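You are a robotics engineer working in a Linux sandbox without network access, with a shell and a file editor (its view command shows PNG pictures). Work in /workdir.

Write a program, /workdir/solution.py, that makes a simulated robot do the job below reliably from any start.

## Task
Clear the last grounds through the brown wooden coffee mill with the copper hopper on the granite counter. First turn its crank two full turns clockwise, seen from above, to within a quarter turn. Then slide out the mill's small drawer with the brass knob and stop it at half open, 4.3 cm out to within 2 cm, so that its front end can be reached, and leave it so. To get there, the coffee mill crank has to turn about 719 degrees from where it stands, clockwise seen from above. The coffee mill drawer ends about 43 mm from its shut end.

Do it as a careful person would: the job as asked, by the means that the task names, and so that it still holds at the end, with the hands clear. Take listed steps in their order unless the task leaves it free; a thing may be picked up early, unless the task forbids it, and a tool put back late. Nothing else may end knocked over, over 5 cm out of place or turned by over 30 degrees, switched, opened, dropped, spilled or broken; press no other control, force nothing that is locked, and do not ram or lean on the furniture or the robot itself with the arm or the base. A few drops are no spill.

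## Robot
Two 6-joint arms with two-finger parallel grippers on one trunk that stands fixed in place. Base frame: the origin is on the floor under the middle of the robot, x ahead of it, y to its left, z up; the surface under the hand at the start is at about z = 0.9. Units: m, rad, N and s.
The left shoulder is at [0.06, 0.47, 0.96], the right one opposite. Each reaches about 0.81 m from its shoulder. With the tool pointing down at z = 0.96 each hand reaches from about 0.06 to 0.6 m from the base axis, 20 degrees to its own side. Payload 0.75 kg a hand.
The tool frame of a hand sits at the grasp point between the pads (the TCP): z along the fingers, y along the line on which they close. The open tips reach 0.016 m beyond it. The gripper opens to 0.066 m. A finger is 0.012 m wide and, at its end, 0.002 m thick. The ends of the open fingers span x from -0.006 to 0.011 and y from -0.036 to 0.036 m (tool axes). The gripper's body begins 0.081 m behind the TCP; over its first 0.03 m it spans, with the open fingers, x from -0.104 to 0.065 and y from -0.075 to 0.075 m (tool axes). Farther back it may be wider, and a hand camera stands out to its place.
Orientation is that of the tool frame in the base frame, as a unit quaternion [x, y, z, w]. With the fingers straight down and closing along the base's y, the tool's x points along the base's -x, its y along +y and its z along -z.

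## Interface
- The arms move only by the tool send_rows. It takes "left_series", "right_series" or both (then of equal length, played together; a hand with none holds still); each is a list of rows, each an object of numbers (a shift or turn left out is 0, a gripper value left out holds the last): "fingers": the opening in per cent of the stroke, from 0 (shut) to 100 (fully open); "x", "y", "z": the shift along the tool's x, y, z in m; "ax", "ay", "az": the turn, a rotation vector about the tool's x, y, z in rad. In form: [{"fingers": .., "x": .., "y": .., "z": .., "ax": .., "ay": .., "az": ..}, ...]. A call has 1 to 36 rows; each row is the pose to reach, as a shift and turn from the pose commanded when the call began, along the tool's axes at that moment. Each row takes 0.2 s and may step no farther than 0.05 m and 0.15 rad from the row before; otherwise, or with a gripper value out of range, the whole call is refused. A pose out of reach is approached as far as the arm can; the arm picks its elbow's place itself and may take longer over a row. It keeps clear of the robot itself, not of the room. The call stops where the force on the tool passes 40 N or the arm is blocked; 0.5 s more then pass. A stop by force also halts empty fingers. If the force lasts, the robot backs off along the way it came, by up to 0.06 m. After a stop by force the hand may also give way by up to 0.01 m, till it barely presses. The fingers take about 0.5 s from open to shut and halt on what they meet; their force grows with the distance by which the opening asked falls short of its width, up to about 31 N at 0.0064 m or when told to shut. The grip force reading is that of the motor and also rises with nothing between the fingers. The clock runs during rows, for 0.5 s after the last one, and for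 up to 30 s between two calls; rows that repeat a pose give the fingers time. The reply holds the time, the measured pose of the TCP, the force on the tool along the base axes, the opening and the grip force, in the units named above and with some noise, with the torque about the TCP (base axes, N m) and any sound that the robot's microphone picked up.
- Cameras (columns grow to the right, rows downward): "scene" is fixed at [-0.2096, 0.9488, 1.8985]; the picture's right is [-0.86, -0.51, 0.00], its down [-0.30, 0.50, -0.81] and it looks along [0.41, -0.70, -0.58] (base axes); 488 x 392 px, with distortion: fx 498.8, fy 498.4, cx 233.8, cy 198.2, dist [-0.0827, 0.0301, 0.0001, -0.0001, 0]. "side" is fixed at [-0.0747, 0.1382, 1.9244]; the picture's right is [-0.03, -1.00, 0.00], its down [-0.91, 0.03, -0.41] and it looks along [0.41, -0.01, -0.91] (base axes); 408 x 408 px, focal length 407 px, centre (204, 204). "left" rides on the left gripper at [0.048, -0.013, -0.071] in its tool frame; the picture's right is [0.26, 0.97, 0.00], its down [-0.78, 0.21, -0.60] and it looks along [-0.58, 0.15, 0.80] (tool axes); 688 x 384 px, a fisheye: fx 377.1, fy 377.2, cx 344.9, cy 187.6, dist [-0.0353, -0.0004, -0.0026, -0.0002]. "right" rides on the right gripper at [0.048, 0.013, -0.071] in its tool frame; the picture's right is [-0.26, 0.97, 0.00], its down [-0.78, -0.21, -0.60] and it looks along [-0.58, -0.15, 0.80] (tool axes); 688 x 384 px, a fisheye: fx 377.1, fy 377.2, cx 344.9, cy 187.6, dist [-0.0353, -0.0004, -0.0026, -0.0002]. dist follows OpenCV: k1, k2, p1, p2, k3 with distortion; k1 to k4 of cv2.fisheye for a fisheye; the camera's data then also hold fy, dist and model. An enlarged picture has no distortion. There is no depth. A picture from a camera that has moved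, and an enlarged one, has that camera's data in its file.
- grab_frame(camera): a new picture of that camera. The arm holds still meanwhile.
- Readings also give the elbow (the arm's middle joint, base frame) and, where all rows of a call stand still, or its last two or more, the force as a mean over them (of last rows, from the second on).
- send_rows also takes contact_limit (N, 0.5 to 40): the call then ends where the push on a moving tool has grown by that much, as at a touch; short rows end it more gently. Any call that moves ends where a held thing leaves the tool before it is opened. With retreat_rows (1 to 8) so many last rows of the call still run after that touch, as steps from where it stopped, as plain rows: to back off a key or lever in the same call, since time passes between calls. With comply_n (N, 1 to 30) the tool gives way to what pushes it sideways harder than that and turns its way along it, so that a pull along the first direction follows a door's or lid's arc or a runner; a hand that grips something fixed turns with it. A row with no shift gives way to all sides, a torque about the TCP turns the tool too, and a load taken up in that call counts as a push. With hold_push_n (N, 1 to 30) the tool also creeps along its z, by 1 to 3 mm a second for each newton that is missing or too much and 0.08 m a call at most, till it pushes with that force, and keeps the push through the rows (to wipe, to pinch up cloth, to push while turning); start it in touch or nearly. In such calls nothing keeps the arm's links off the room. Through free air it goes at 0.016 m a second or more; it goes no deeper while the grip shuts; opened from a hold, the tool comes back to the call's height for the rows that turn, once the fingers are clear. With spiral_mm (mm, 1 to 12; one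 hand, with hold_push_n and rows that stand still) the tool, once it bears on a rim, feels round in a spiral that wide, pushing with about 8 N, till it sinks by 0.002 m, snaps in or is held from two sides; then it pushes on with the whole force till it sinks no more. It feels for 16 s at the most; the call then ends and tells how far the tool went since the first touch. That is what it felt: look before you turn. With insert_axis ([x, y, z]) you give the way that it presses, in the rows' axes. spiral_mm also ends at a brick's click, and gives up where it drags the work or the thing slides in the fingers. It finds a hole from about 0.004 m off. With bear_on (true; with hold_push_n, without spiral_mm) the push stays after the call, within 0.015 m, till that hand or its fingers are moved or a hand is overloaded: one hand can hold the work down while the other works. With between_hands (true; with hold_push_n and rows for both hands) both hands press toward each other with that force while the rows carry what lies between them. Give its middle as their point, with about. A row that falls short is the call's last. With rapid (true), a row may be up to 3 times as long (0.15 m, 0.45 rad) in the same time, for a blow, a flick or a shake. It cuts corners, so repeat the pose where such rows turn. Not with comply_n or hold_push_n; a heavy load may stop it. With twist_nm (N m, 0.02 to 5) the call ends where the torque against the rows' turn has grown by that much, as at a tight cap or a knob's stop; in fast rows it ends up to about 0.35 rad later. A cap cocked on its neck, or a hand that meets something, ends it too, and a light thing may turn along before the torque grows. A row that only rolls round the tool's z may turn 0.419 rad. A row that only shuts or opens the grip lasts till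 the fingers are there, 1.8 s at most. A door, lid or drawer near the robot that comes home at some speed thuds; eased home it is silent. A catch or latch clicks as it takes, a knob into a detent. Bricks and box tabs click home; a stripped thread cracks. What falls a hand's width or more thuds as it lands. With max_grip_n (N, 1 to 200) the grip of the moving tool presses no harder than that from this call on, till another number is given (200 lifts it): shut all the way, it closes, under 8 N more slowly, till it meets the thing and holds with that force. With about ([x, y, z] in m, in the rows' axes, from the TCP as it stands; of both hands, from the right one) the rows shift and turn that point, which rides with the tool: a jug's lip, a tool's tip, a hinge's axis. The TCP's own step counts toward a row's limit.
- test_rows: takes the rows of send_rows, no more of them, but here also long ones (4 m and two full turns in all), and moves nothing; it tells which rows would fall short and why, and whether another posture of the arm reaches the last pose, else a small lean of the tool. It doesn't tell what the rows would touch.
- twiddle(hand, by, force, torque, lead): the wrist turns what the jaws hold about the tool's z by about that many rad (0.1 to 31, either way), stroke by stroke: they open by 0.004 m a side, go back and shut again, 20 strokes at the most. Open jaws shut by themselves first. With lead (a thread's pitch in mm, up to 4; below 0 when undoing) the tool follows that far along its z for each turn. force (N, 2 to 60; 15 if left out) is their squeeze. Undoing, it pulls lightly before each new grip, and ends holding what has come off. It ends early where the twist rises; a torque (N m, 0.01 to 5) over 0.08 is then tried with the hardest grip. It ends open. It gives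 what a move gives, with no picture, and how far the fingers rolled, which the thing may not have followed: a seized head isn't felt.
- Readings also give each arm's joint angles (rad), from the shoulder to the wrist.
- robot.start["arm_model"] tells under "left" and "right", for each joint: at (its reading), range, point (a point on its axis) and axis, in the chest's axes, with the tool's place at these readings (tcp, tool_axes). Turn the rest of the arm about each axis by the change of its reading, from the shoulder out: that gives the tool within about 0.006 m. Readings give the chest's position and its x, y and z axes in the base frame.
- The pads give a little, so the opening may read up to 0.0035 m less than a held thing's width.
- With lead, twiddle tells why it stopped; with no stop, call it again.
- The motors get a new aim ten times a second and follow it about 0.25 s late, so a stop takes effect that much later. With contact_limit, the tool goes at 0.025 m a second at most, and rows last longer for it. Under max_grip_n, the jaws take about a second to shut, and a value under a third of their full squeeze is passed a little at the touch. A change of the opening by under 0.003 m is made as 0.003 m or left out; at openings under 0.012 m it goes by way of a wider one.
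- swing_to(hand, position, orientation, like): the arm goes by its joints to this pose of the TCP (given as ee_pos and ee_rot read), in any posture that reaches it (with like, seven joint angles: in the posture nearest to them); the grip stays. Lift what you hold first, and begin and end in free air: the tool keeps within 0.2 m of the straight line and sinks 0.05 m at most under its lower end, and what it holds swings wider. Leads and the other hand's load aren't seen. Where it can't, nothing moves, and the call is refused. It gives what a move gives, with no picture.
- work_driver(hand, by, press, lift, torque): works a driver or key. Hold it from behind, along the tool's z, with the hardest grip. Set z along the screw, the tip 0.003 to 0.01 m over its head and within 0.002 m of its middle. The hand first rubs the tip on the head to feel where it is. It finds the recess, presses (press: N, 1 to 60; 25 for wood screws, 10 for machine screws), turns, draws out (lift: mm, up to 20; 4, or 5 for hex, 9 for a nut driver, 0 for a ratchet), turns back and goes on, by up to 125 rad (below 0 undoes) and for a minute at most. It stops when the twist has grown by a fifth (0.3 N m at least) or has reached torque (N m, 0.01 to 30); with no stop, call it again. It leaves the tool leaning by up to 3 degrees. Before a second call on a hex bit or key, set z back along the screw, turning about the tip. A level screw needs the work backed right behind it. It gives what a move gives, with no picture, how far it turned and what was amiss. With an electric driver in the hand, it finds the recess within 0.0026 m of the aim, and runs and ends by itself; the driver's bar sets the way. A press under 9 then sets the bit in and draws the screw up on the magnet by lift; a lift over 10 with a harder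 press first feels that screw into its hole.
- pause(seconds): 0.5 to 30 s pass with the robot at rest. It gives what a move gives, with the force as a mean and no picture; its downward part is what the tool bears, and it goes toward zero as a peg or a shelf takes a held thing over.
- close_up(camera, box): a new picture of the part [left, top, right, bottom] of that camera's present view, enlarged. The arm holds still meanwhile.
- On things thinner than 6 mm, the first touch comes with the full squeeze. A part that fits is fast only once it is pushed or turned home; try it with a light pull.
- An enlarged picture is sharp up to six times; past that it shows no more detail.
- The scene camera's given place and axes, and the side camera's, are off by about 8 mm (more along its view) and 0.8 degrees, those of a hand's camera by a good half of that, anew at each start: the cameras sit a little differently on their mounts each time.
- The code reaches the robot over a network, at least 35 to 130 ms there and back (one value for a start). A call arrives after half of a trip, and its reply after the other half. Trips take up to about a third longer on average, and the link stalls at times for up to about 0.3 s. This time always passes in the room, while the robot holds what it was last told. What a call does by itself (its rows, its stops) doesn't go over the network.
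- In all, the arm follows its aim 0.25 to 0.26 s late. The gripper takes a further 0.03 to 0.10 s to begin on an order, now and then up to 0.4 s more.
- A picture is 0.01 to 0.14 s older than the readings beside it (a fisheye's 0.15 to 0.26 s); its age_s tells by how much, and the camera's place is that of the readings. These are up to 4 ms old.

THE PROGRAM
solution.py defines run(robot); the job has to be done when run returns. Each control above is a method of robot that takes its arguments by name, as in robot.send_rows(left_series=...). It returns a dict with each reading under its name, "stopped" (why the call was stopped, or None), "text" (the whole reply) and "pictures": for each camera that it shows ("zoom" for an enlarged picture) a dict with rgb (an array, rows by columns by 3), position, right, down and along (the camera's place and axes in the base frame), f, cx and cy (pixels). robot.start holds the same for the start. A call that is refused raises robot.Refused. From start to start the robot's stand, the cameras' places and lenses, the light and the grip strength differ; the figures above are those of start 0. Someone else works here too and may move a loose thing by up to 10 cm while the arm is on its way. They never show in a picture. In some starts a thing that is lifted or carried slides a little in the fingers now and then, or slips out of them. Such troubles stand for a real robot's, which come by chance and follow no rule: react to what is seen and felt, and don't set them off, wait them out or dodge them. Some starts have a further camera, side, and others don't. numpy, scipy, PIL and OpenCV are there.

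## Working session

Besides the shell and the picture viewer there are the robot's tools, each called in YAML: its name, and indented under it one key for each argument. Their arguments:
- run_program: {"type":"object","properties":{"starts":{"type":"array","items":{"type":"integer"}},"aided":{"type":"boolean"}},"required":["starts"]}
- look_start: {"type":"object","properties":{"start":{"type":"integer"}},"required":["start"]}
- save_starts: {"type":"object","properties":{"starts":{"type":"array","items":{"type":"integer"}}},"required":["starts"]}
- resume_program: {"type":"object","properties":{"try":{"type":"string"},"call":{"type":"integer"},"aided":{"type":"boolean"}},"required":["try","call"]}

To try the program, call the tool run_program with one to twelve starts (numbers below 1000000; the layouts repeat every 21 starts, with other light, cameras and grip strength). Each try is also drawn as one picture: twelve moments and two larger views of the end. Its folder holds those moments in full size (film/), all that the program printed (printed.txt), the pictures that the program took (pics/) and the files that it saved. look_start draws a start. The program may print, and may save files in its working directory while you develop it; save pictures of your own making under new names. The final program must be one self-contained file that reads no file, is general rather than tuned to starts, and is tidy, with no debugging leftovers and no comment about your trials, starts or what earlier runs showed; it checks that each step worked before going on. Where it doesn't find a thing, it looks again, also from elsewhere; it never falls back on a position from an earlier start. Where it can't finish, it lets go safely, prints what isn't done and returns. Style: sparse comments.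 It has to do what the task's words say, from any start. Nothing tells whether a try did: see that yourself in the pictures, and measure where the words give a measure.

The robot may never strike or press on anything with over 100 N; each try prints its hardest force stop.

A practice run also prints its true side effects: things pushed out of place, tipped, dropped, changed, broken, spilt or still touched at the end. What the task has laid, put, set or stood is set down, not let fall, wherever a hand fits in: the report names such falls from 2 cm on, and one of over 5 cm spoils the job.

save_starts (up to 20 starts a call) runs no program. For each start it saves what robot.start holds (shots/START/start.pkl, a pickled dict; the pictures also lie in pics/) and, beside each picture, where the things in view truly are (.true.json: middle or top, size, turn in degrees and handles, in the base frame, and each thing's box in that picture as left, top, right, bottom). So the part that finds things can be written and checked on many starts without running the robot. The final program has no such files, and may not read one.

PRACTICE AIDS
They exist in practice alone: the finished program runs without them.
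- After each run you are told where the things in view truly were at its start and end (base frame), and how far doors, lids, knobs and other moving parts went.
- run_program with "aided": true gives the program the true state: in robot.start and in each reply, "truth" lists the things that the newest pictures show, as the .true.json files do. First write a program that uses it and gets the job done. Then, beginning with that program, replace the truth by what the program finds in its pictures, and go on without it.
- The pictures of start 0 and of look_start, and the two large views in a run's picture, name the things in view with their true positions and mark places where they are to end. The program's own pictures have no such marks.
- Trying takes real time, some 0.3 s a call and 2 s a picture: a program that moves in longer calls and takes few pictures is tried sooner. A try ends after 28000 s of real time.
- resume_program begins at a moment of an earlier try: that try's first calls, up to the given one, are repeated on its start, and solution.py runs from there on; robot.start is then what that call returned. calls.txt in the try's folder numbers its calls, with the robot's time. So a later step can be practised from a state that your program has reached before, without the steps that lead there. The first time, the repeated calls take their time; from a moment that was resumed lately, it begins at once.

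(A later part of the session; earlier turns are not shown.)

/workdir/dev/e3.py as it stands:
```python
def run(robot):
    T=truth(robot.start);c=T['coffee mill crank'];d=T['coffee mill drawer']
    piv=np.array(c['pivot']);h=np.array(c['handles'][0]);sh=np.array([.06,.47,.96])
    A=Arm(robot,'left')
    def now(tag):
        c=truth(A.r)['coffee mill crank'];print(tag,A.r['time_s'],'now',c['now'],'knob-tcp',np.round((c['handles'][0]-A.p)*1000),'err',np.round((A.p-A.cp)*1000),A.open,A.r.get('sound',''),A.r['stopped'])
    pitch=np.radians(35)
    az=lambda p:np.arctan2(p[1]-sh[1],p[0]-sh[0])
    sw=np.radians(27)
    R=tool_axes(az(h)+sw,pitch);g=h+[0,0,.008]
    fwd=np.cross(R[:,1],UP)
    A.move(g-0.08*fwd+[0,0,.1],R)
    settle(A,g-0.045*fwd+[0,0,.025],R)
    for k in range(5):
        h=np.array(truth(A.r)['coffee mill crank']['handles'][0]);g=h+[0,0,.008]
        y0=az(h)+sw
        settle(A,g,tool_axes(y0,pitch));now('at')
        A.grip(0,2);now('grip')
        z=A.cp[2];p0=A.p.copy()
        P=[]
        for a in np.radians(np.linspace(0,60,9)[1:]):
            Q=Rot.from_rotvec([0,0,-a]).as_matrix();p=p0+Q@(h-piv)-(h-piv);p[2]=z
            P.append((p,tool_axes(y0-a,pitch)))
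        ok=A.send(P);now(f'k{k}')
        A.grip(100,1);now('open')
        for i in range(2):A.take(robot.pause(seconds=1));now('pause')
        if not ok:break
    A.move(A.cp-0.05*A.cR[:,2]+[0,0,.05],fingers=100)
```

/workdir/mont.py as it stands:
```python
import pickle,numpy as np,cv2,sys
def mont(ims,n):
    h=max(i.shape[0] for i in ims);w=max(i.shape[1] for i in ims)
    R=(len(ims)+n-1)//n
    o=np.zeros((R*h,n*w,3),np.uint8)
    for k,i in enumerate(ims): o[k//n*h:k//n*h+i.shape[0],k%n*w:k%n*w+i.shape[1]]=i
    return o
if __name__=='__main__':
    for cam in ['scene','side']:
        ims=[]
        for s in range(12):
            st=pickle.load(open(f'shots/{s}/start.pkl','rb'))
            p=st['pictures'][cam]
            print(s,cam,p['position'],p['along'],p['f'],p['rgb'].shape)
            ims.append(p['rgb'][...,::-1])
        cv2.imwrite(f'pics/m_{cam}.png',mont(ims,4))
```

```bash
cd /workdir && head -24 runs/006_start2/printed.txt
```

```text
   settle 1 [0.5 0.1 0.2]
   settle 1 [ 1.1 -0.4  0.3]
at 7.6 now 1.0 knob-tcp [-1.  0. -8.] err [-3.  2.  1.] 0.066  None
grip 8.9 now 0.6 knob-tcp [-3.  1. -8.] err [-1.  1.  1.] 0.0242  None
k0 11.1 now 61.0 knob-tcp [ -1.   5. -11.] err [-2. -3.  4.] 0.0235  None
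open 13.0 now 61.4 knob-tcp [ -0.   5. -11.] err [-3. -3.  4.] 0.066  None
pause 14.5 now 61.4 knob-tcp [ -0.   5. -11.] err [-3. -3.  4.] 0.066  None
pause 16.0 now 61.4 knob-tcp [ -0.   5. -11.] err [-3. -3.  4.] 0.066  None
   settle 1 [ 0.4 -0.4 -0.7]
at 19.3 now 71.8 knob-tcp [-7. 14. -7.] err [-1.  4.  1.] 0.066  None
grip 20.5 now 65.0 knob-tcp [-6.  3. -8.] err [1. 5. 2.] 0.0223  None
k1 22.6 now 127.2 knob-tcp [  0.   8. -11.] err [ 2. -2.  5.] 0.0223  None
open 24.4 now 127.4 knob-tcp [  0.   8. -12.] err [ 2. -2.  5.] 0.0658  None
pause 26.0 now 127.4 knob-tcp [  0.   8. -12.] err [ 2. -2.  5.] 0.0658  None
pause 27.5 now 127.4 knob-tcp [  0.   8. -12.] err [ 2. -2.  5.] 0.0658  None
   settle 2 [ 0.4 -0.6  0.3]
at 32.2 now 127.4 knob-tcp [-0.  1. -8.] err [-1.  3.  0.] 0.0658  None
grip 33.5 now 126.8 knob-tcp [-1.  1. -7.] err [-2.  3. -1.] 0.0246  None
k2 35.7 now 184.6 knob-tcp [ -1.   2. -11.] err [-3. -0.  3.] 0.0248  None
open 38.0 now 184.9 knob-tcp [ -1.   2. -10.] err [-3. -0.  2.] 0.066  None
pause 39.5 now 184.9 knob-tcp [ -1.   2. -10.] err [-3. -0.  2.] 0.066  None
pause 41.1 now 184.9 knob-tcp [ -1.   2. -10.] err [-3. -0.  2.] 0.066  None
   settle 1 [-0.5 -0.4  0.2]
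at 45.0 now 184.9 knob-tcp [ 1.  0. -8.] err [-2.  3.  1.] 0.066  None
```

```bash
cd /workdir && cat > dev/model0.py <<'E'
import numpy as np,cv2,pickle,json,glob
def project(p,X):
    d=np.asarray(X)-p['position']
    x,y,z=d@p['right'],d@p['down'],d@p['along']
    if p.get('model')=='fisheye':
        r=np.hypot(x,y)+1e-12;t=np.arctan2(r,z);k=p['dist']
        s=t*(1+k[0]*t**2+k[1]*t**4+k[2]*t**6+k[3]*t**8)/r
    else:
        s=1/z
        if 'dist' in p:
            k=p['dist'];r2=(x*x+y*y)*s*s;s=s*(1+k[0]*r2+k[1]*r2**2+k[4]*r2**3)
    return np.stack([p['cx']+p['f']*x*s,p['cy']+p.get('fy',p['f'])*y*s],-1)
def box(u0,u1,v,z0,z1): return np.array([[a,b,c] for a in(u0,u1) for b in(-v,v) for c in(z0,z1)])
def lathe(prof,n=32):
    a=np.arange(n)*2*np.pi/n
    return np.concatenate([np.stack([r*np.cos(a),r*np.sin(a),0*a+z],1) for r,z in prof])
def rz(a):c,s=np.cos(a),np.sin(a);return np.array([[c,-s,0],[s,c,0],[0,0,1]])
D=dict(pl=.07,plv=.07,ph=.01,bd=.055,lid=.057,l0=.08,l1=.094,rim=.058,rimz=.148,mid=.048,midz=.118,bot=.022,kr=.013,k0=.178,k1=.211,k2=.216,kt=.009,fr=.064,frv=.046,frz=.074,br=.009)
def parts(x,D=D):
    P=[('brown',box(-D['pl'],D['pl'],D['plv'],0,D['ph'])),('brown',box(-D['bd'],D['bd'],D['bd'],D['ph'],D['l0'])),('brown',box(-D['lid'],D['lid'],D['lid'],D['l0'],D['l1'])),
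       ('brown',box(.056,D['fr'],D['frv'],.012,D['frz'])),('brass',lathe([(.006,.080),(D['br'],.083),(D['br'],.087),(.005,.09)])[:,[2,0,1]]+[0,0,.045]),
       ('copper',lathe([(D['bot'],D['l1']),(D['mid'],D['midz']),(D['rim'],D['rimz'])]))]
    P=[(n,q@rz(x[3]).T+x[:3]) for n,q in P]
    C=[('black',box(-.011,.095,.0075,.171,.175)),('wood',lathe([(D['kt'],D['k0']-.002),(D['kr'],D['k0']+.003),(D['kr'],D['k1']),(D['kt'],D['k2'])])+[.088,0,0])]
    return P+[(n,q@rz(x[4]).T+x[:3]) for n,q in C]
N=['bg','brown','brass','copper','black','wood']
def render(p,x,D=D):
    L=np.zeros(p['rgb'].shape[:2],np.uint8)
    for n,q in parts(x,D):
        cv2.fillConvexPoly(L,cv2.convexHull(np.round(project(p,q)*16).astype(np.int32)),N.index(n),8,4)
    return L
def overlay(p,x,D=D,s=2):
    im=cv2.resize(np.ascontiguousarray(p['rgb'][...,::-1]),None,fx=s,fy=s,interpolation=cv2.INTER_CUBIC)
    for n,q in parts(x,D):
        cv2.polylines(im,[cv2.convexHull(np.round(((project(p,q)+.5)*s-.5)*16).astype(np.int32))],True,(255,255,0),1,cv2.LINE_AA,4)
    return im
def load(f):
    p={k:(np.array(v) if isinstance(v,list) else v) for k,v in json.load(open(f+'.json')).items()};p['rgb']=cv2.imread(f+'.png')[...,::-1];return p
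def true_x(s):
    T={}
    for f in glob.glob(f'/workdir/shots/{s%21}/pics/*.true.json'):
        for t in json.load(open(f))['things']: T[t['name']]=t
    c=T['coffee mill crank'];d=T['coffee mill drawer'];p=np.array(c['pivot']);h=np.array(c['handles'][0])
    yaw=np.arctan2(d['axis'][1],d['axis'][0])%(2*np.pi)
    return np.array([p[0],p[1],.9,yaw,yaw+np.radians(89)-2*np.pi])
def feat(rgb,sig=1):
    f=np.log(cv2.GaussianBlur(rgb.astype(np.float32),(0,0),sig)+6)
    F=np.stack([f[...,0]-f[...,1],f[...,1]-f[...,2],f[...,1]],-1)
    m=F[...,2]>np.percentile(F[...,2],60)
    return F-np.median(F[m],0),np.median(F[m],0)
E
cat > dev/fitdims.py <<'E'
import sys;sys.path[:0]=['/workdir','/workdir/dev']
from model0 import *
from mont import mont
np.set_printoptions(precision=4,suppress=True,linewidth=160)
V=[(s,load(f'runs/003_start{s}/pics/00{k}_zoom')) for s in(2,3,5) for k in(1,4)]+[(11,load(f'runs/005_start11/pics/00{k}_zoom')) for k in(1,2)]
del V[1]
def maps(p):
    F,_=feat(p['rgb'],.8);a,b,l=F[...,0],F[...,1],F[...,2]
    c=lambda v:np.clip(v,-1,1)
    red=c((a-.13)/.06)
    cop=np.minimum(red,c((a+b-.68)/.15));br=np.minimum(np.minimum(red,c((.68-a-b)/.15)),c((-.3-l)/.2))
    wood=np.minimum(np.minimum(c((b-.2)/.06),c((.35-a)/.06)),c((l+.7)/.2))
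    black=np.minimum(c((.1-a)/.06),c((-.7-l)/.2))
    return np.stack([0*a,np.where(cop>0,0.3,br),np.minimum(c((b-.4)/.1),c((b-a-.2)/.1))*2,np.where(br>0,0.3,cop),black,wood*2])
M=[maps(p) for s,p in V]
def sc(i,x,D):return np.take_along_axis(M[i],render(V[i][1],x,D)[None].astype(int),0).sum()
def search(f,x,st,n):
    x=x.copy();b=f(x);st=np.array(st)
    for it in range(n):
        imp=True
        while imp:
            imp=False
            for j in range(len(x)):
                for sg in(1,-1):
                    if st[j]==0:continue
                    y=x.copy();y[j]+=sg*st[j];v=f(y)
                    if v>b:x,b,imp=y,v,True
        st=st/2
    return x,b
def pose(i,y):
    t=true_x(V[i][0]);p=V[i][1];return t+np.r_[y[0]*p['right']+y[1]*p['down'],y[2:]]
Y=[np.zeros(4) for v in V];K=list(D)
for it in range(3):
    for i in range(len(V)):Y[i],b=search(lambda y:sc(i,pose(i,y),D),Y[i],np.array([.008,.008,.05,.05])/(1+3*(it>0)),5)
    d,b=search(lambda d:sum(sc(i,pose(i,Y[i]),dict(zip(K,d))) for i in range(len(V))),np.array([D[k] for k in K]),[.002]*len(K),3)
    D=dict(zip(K,d));print(b,{k:round(float(v),4) for k,v in D.items()})
print(np.array(Y))
cv2.imwrite('pics/a.png',mont([overlay(V[i][1],pose(i,Y[i]),D) for i in (1,2,3,5)],2))
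for i,(s,p) in enumerate(V):
    F,w=feat(p['rgb']);L=render(p,pose(i,Y[i]),D);print(s,w)
    for k,n in enumerate(N):
        m=cv2.erode((L==k).astype(np.uint8),np.ones((3,3)))>0
        if i in(0,1,4,5):print('  ',n,np.round(np.percentile(F[m],[5,50,95],axis=0).T,2).tolist())
E
time python3 dev/fitdims.py
```

```text
237690.03 {'pl': 0.069, 'plv': 0.0735, 'ph': 0.0095, 'bd': 0.0545, 'lid': 0.057, 'l0': 0.0805, 'l1': 0.093, 'rim': 0.058, 'rimz': 0.1475, 'mid': 0.04, 'midz': 0.116, 'bot': 0.031, 'kr': 0.0125, 'k0': 0.179, 'k1': 0.2095, 'k2': 0.213, 'kt': 0.009, 'fr': 0.064, 'frv': 0.05, 'frz': 0.0735, 'br': 0.0075}
238949.9 {'pl': 0.069, 'plv': 0.0735, 'ph': 0.0085, 'bd': 0.0545, 'lid': 0.057, 'l0': 0.0795, 'l1': 0.092, 'rim': 0.058, 'rimz': 0.1475, 'mid': 0.04, 'midz': 0.116, 'bot': 0.031, 'kr': 0.0125, 'k0': 0.1785, 'k1': 0.2095, 'k2': 0.213, 'kt': 0.009, 'fr': 0.064, 'frv': 0.05, 'frz': 0.0725, 'br': 0.0075}
239073.64 {'pl': 0.069, 'plv': 0.0735, 'ph': 0.0085, 'bd': 0.0545, 'lid': 0.057, 'l0': 0.0795, 'l1': 0.092, 'rim': 0.058, 'rimz': 0.1475, 'mid': 0.04, 'midz': 0.116, 'bot': 0.031, 'kr': 0.0125, 'k0': 0.1785, 'k1': 0.2095, 'k2': 0.213, 'kt': 0.009, 'fr': 0.064, 'frv': 0.05, 'frz': 0.0725, 'br': 0.0075}
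[[-0.014  -0.0116  0.0125  0.0156]
 [ 0.0095 -0.014   0.0016  0.0125]
 [ 0.0103 -0.0107 -0.0016 -0.025 ]
 [ 0.0265 -0.0125  0.0023 -0.0383]
 [-0.0034 -0.0065  0.0063 -0.0203]
 [ 0.0065 -0.0034 -0.007  -0.0141]
 [ 0.008   0.0111  0.0016 -0.0055]]
2 [0.1113 0.147  5.3116]
   bg [[-0.11, 0.02, 0.24], [-0.12, 0.02, 0.2], [-1.17, -0.26, 0.2]]
   brown [[0.04, 0.35, 0.53], [-0.02, 0.2, 0.43], [-2.12, -1.42, -0.52]]
   brass [[-0.0, 0.12, 0.27], [0.04, 0.25, 0.7], [-0.58, -0.27, 0.1]]
   copper [[0.2, 0.58, 0.72], [0.12, 0.47, 0.62], [-2.39, -0.95, -0.19]]
   black [[-0.03, 0.29, 0.44], [-0.03, 0.22, 0.36], [-1.79, -1.24, -0.16]]
   wood [[0.13, 0.29, 0.32], [0.24, 0.39, 0.45], [-0.76, -0.59, 0.0]]
3 [0.0508 0.0663 5.1262]
   bg [[-0.08, 0.01, 0.8], [-0.14, -0.0, 0.11], [-1.15, -0.26, 0.22]]
   brown [[0.21, 0.31, 0.43], [0.08, 0.18, 0.33], [-1.64, -1.12, -0.85]]
   brass [[0.06, 0.23, 0.37], [0.24, 0.63, 0.75], [-1.09, -0.51, 0.04]]
   copper [[0.28, 0.54, 0.78], [0.14, 0.46, 0.63], [-1.69, -1.02, -0.03]]
   black [[-0.04, -0.02, 0.32], [-0.12, -0.09, 0.13], [-1.49, -1.24, -0.86]]
   wood [[0.13, 0.16, 0.2], [0.21, 0.32, 0.34], [-0.6, -0.06, 0.13]]
3 [0.0994 0.0993 5.1565]
5 [0.119  0.1207 5.17  ]
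5 [0.1205 0.1443 5.2722]
   bg [[-0.04, 0.02, 0.08], [-0.05, 0.03, 0.11], [-0.85, -0.17, 0.17]]
   brown [[0.15, 0.29, 0.37], [0.02, 0.13, 0.24], [-1.63, -1.08, -0.57]]
   brass [[-0.01, 0.2, 0.26], [0.11, 0.59, 0.73], [-0.82, -0.58, 0.01]]
   copper [[0.46, 0.71, 1.11], [0.36, 0.59, 0.91], [-2.17, -1.5, -0.77]]
   black [[-0.05, -0.02, 0.28], [-0.14, -0.11, 0.15], [-1.36, -1.25, -0.8]]
   wood [[0.11, 0.15, 0.19], [0.25, 0.29, 0.35], [-0.37, -0.05, 0.05]]
11 [0.051  0.091  5.1236]
   bg [[-0.02, 0.02, 0.44], [-0.05, 0.03, 0.18], [-0.99, -0.15, 0.18]]
   brown [[0.18, 0.32, 0.42], [0.07, 0.18, 0.32], [-1.53, -1.13, -0.85]]
   brass [[0.06, 0.22, 0.29], [0.28, 0.62, 0.75], [-0.95, -0.57, -0.02]]
   copper [[0.37, 0.59, 1.0], [0.22, 0.51, 0.79], [-1.89, -1.23, -0.33]]
   black [[-0.06, -0.02, 0.28], [-0.14, -0.09, 0.18], [-1.5, -1.35, -0.99]]
   wood [[0.14, 0.17, 0.2], [0.24, 0.32, 0.35], [-0.39, -0.1, 0.07]]
11 [0.0739 0.1162 5.1112]
real	0m10.796s
user	0m10.586s
sys	0m0.268s
```

View /workdir/pics/a.png

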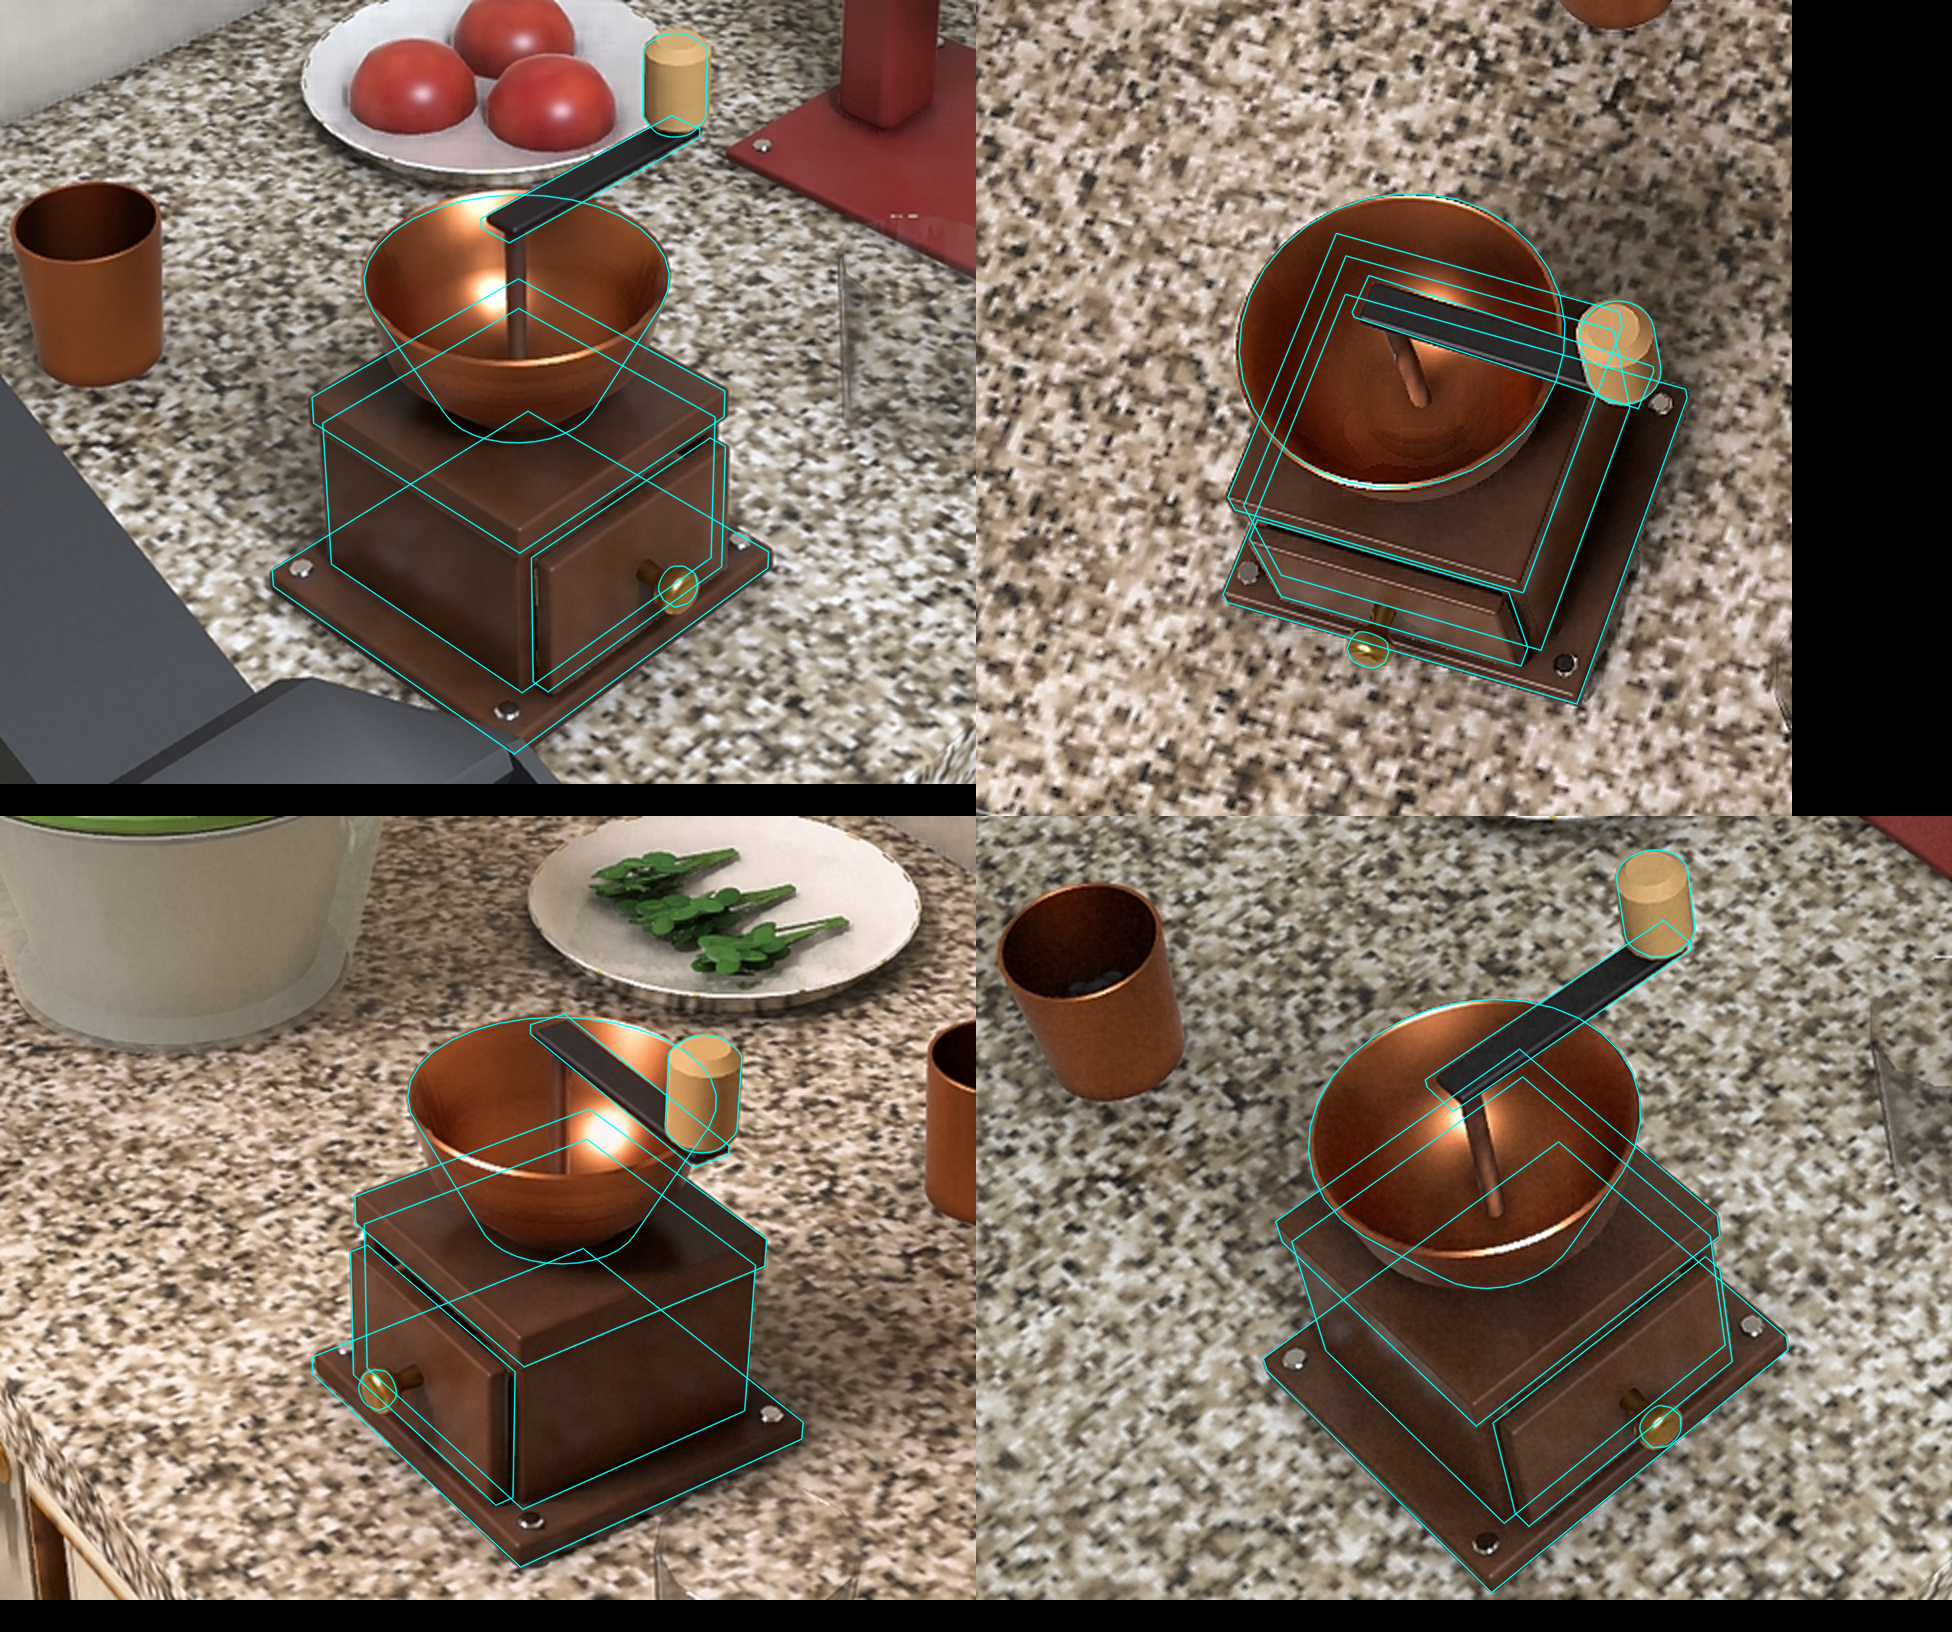

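```bash
cd /workdir && cat > dev/fing.py <<'E'
import sys;sys.path[:0]=['/workdir','/workdir/dev']
from model0 import *
from mont import mont
from scipy.spatial.transform import Rotation as Rot
np.set_printoptions(precision=4,suppress=True,linewidth=160)
S=[pickle.load(open(f'shots/{s}/start.pkl','rb')) for s in range(40)]
def toolcam(p,pos,R):
    q=dict(p);q['position']=R.T@(p['position']-pos)
    for k in('right','down','along'):q[k]=R.T@p[k]
    return q
C=[toolcam(st['pictures']['left'],np.array(st['left_ee_pos']),Rot.from_quat(st['left_ee_rot']).as_matrix()) for st in S]
for c in C[:5]:print(c['position'],c['along'],c['right'],c['f'],c['cx'],c['cy'],c['dist'],c['rgb'].shape)
print(np.mean([c['position'] for c in C],0),np.std([c['position'] for c in C],0),np.std([c['f'] for c in C]))
G=np.median([c['rgb'] for c in C],0).astype(np.uint8)
X=np.array([[x,y,.016] for y in(-.033,.033) for x in(.006,-.006)]+[[0,0,0],[0,.033,0],[0,-.033,0]])
print(project(C[0],X))
ims=[]
L5=[e for e in pickle.load(open('runs/004_start5/log.pkl','rb')) if e[0]=='a'][0][1]
L2=[e for e in pickle.load(open('runs/005_start2/log.pkl','rb')) if e[0]=='a'][0][1]
for g in(G,L2['rgb']):
    im=cv2.resize((255*(g[...,::-1]/255.)**.6).astype(np.uint8),None,fx=2,fy=2,interpolation=cv2.INTER_CUBIC)
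    for u in project(C[0],X):cv2.circle(im,tuple(np.round(u*2+.5).astype(int)),3,(0,0,255),-1)
    ims.append(im)
cv2.imwrite('pics/a.png',mont(ims,1))
E
python3 dev/fing.py
```

```text
[ 0.0493 -0.0124 -0.0713] [-0.5764  0.1517  0.8029] [0.2572 0.9664 0.0021] 377.1 344.9 187.6 [-0.0353 -0.0004 -0.0026 -0.0002] (384, 688, 3)
[ 0.0493 -0.0124 -0.0715] [-0.5774  0.1517  0.8023] [0.2561 0.9667 0.0015] 377.1 344.9 187.6 [-0.0353 -0.0004 -0.0026 -0.0002] (384, 688, 3)
[ 0.0492 -0.0124 -0.0717] [-0.5758  0.1535  0.803 ] [ 0.256   0.9666 -0.0012] 377.1 344.9 187.6 [-0.0353 -0.0004 -0.0026 -0.0002] (384, 688, 3)
[ 0.0493 -0.0125 -0.0715] [-0.5775  0.151   0.8023] [0.2565 0.9665 0.0028] 377.1 344.9 187.6 [-0.0353 -0.0004 -0.0026 -0.0002] (384, 688, 3)
[ 0.0495 -0.0126 -0.0714] [-0.5758  0.1549  0.8027] [ 0.2581  0.9661 -0.0012] 377.1 344.9 187.6 [-0.0353 -0.0004 -0.0026 -0.0002] (384, 688, 3)
[ 0.0492 -0.0125 -0.0713] [0.0003 0.0002 0.0004] 0.0
[[225.5131  99.5239]
 [221.2813 138.5484]
 [461.855  155.2992]
 [445.4031 188.3644]
 [342.3942 180.0933]
 [467.3174 207.589 ]
 [204.7569 150.4913]]
```

View /workdir/pics/a.png

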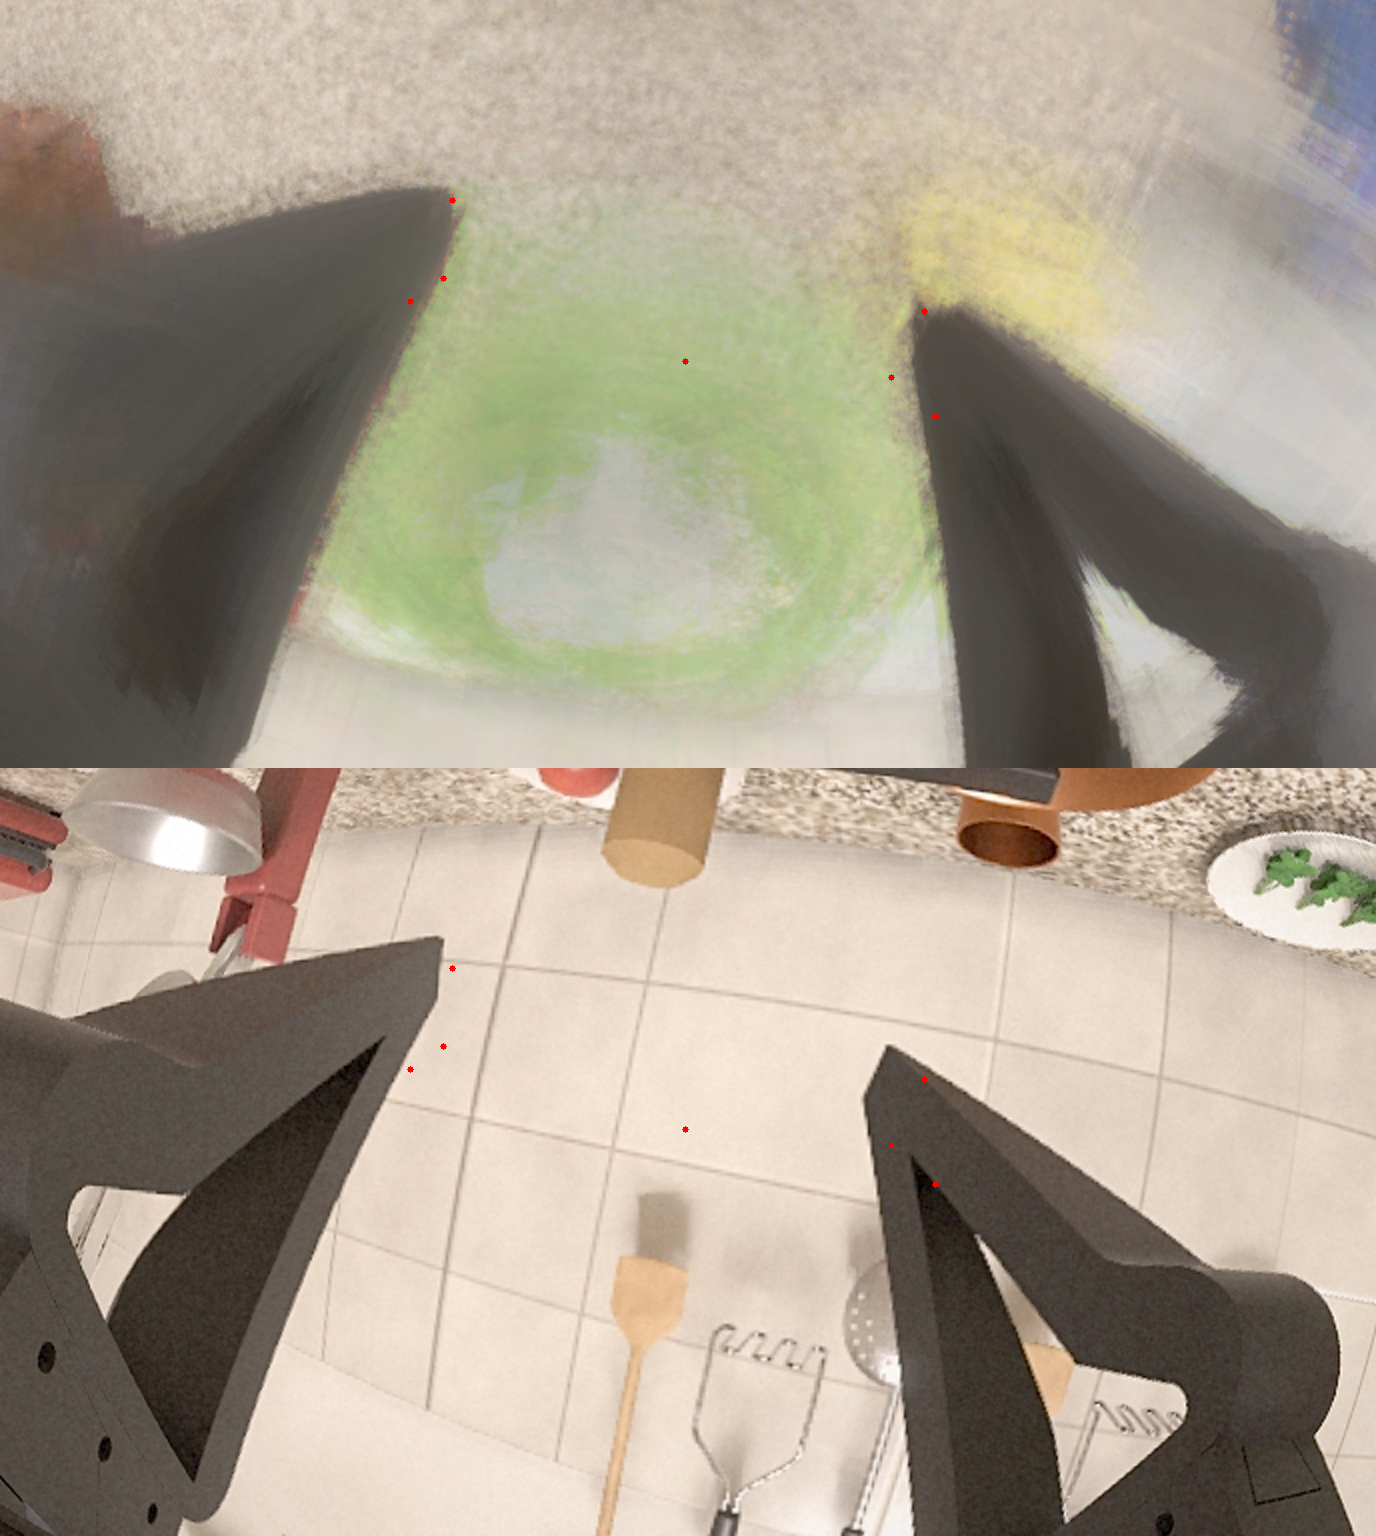

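```bash
cd /workdir && cat >> dev/fing.py <<'E'
from scipy.optimize import least_squares
from scipy.ndimage import map_coordinates
cam=dict(C[0]);cam['position']=np.mean([c['position'] for c in C],0)
for k in('right','down','along'):cam[k]=np.mean([c[k] for c in C],0)
Lp=np.array([(221.2,85.7),(218.2,114.7),(192.2,134.2),(92.2,212.7)]);Rp=np.array([(443.7,138.7),(431.7,164.2),(456.2,193.2),(537.2,296.7)])
def res(v):
    xz=v[1:].reshape(-1,2)
    return np.concatenate([(project(cam,np.c_[xz[:,0],np.full(4,y+v[0]),xz[:,1]])-P).ravel() for y,P in((-.033,Lp),(.033,Rp))])
o=least_squares(res,np.zeros(9));print(o.x[0],o.x[1:].reshape(-1,2),o.fun.round(1))
def back(u,y):
    v=least_squares(lambda v:project(cam,np.array([v[0],y+o.x[0],v[1]]))-u,[0,0]).x;return np.array([v[0],y,v[1]])
OL=[back((60,119),-.046),back((219,84),-.0345),back((218.2,114.7),-.033),back((113.7,365.7),-.033)]
OR=[back((604,249),.048),back((445,138.5),.0335),back((431.7,164.2),.033),back((456,383),.033)]
print(np.array(OL),np.array(OR))
def calib(c,O):
    pts=[];nr=[]
    for sg,P in zip((1,-1),O):
        for a,b,n in zip(P[:-1],P[1:],(20,8,30)):
            t=((np.arange(n)+.5)/n)[:,None];X=a+(b-a)*t
            d=project(c,X+(b-a)*.01)-project(c,X);d/=np.linalg.norm(d,axis=1)[:,None]
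            pts.append(X);nr.append(sg*np.c_[d[:,1],-d[:,0]])
    pts=np.concatenate(pts);nr=np.concatenate(nr)
    g=np.log(c['rgb'].max(2).astype(np.float32)+10)
    best=np.zeros(3)
    for st,n,w in((.0012,10,4),(.0004,4,2),(.00015,3,1.5)):
        G=cv2.GaussianBlur(g,(0,0),w/2)
        S=best+st*np.stack(np.meshgrid(*[np.arange(-n,n+1)]*3),-1).reshape(-1,3)
        u=project(c,pts+S[:,None]);f=lambda u:map_coordinates(G,[u[...,1],u[...,0]],order=1,mode='nearest')
        s=np.clip(f(u+w*nr)-f(u-w*nr),-.3,.8).mean(1);best=S[s.argmax()]
    return best,s.max()
B=[calib(c,(OL,OR)) for c in C]
T=np.array([b[0] for b in B]);print(np.round([b[1] for b in B],2));print(T.mean(0),T.std(0),np.abs(T-T.mean(0)).max(0),T[2],T[5])
print(np.array(OL)+T.mean(0)*[1,0,1],np.array(OR)+T.mean(0)*[1,0,1],o.x[1:].reshape(-1,2)+T.mean(0)[[0,2]])
for r in('004_start5','005_start2'):
  for e in pickle.load(open(f'runs/{r}/log.pkl','rb')):
    if e[0] in('a','b','look','d1','d3'):
        c=toolcam(e[1],e[2],e[3]);b=calib(c,(OL,OR));print(r,e[0],c['position'],c['along'],b,c['position']-b[0])
E
python3 dev/fing.py | tail -n +14
```

```text
-0.004359054950105558 [[ 0.0059  0.0238]
 [-0.0036  0.0242]
 [ 0.0024  0.0017]
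 [ 0.0141 -0.0402]] [-2.6  0.1 -2.4  0.3 -1.6  0.3  3.3  1.6 -1.4 -1.1 -1.3 -1.2 -0.8 -0.9  3.  -0.6]
[[ 0.0206 -0.046  -0.0295]
 [ 0.0038 -0.0345  0.0298]
 [-0.005  -0.033   0.0271]
 [-0.014  -0.033  -0.0496]] [[ 0.0208  0.048  -0.0337]
 [ 0.0063  0.0335  0.0229]
 [-0.0032  0.033   0.0229]
 [-0.0156  0.033  -0.0411]]
[0.64 0.71 0.63 0.62 0.58 0.6  0.68 0.69 0.64 0.67 0.64 0.65 0.69 0.57 0.46 0.56 0.71 0.62 0.63 0.53 0.63 0.59 0.71 0.61 0.62 0.77 0.64 0.59 0.74 0.63 0.54
 0.71 0.62 0.64 0.74 0.51 0.58 0.54 0.59 0.71]
[ 0.0029 -0.0007 -0.0062] [0.0028 0.0033 0.0047] [0.0077 0.0073 0.0102] [ 0.0001 -0.0042  0.0003] [ 0.0056 -0.0003 -0.0043]
[[ 0.0235 -0.046  -0.0357]
 [ 0.0067 -0.0345  0.0236]
 [-0.0021 -0.033   0.0209]
 [-0.0111 -0.033  -0.0558]] [[ 0.0237  0.048  -0.0399]
 [ 0.0092  0.0335  0.0167]
 [-0.0003  0.033   0.0167]
 [-0.0127  0.033  -0.0473]] [[ 0.0088  0.0176]
 [-0.0007  0.018 ]
 [ 0.0053 -0.0045]
 [ 0.017  -0.0464]]
004_start5 a [ 0.0488 -0.013  -0.0715] [-0.5788  0.151   0.8014] (array([ 0.0052, -0.0008, -0.0047]), np.float32(0.5654199)) [ 0.0436 -0.0122 -0.0668]
004_start5 b [ 0.0494 -0.0125 -0.0711] [-0.5786  0.1535  0.801 ] (array([ 0.0059, -0.0001, -0.004 ]), np.float32(0.5674066)) [ 0.0435 -0.0124 -0.0671]
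005_start2 look [ 0.0495 -0.0122 -0.0713] [-0.577   0.1525  0.8024] (array([ 0.0003, -0.0041,  0.0008]), np.float32(0.7439008)) [ 0.0492 -0.0081 -0.0721]
005_start2 a [ 0.0491 -0.0128 -0.0715] [-0.5766  0.1542  0.8024] (array([-0.0001, -0.0045,  0.0009]), np.float32(0.7945647)) [ 0.0492 -0.0083 -0.0724]
005_start2 b [ 0.0495 -0.0127 -0.0714] [-0.5769  0.1531  0.8023] (array([ 0.0004, -0.0046,  0.0005]), np.float32(0.78013456)) [ 0.0491 -0.0081 -0.0719]
005_start2 d1 [ 0.0491 -0.0125 -0.0717] [-0.5752  0.1532  0.8035] (array([ 0.    , -0.0044,  0.0008]), np.float32(0.7737585)) [ 0.0491 -0.0081 -0.0725]
005_start2 d3 [ 0.0496 -0.0123 -0.0713] [-0.577   0.1532  0.8022] (array([ 0.0003, -0.0042,  0.0009]), np.float32(0.5266586)) [ 0.0493 -0.0081 -0.0723]
```

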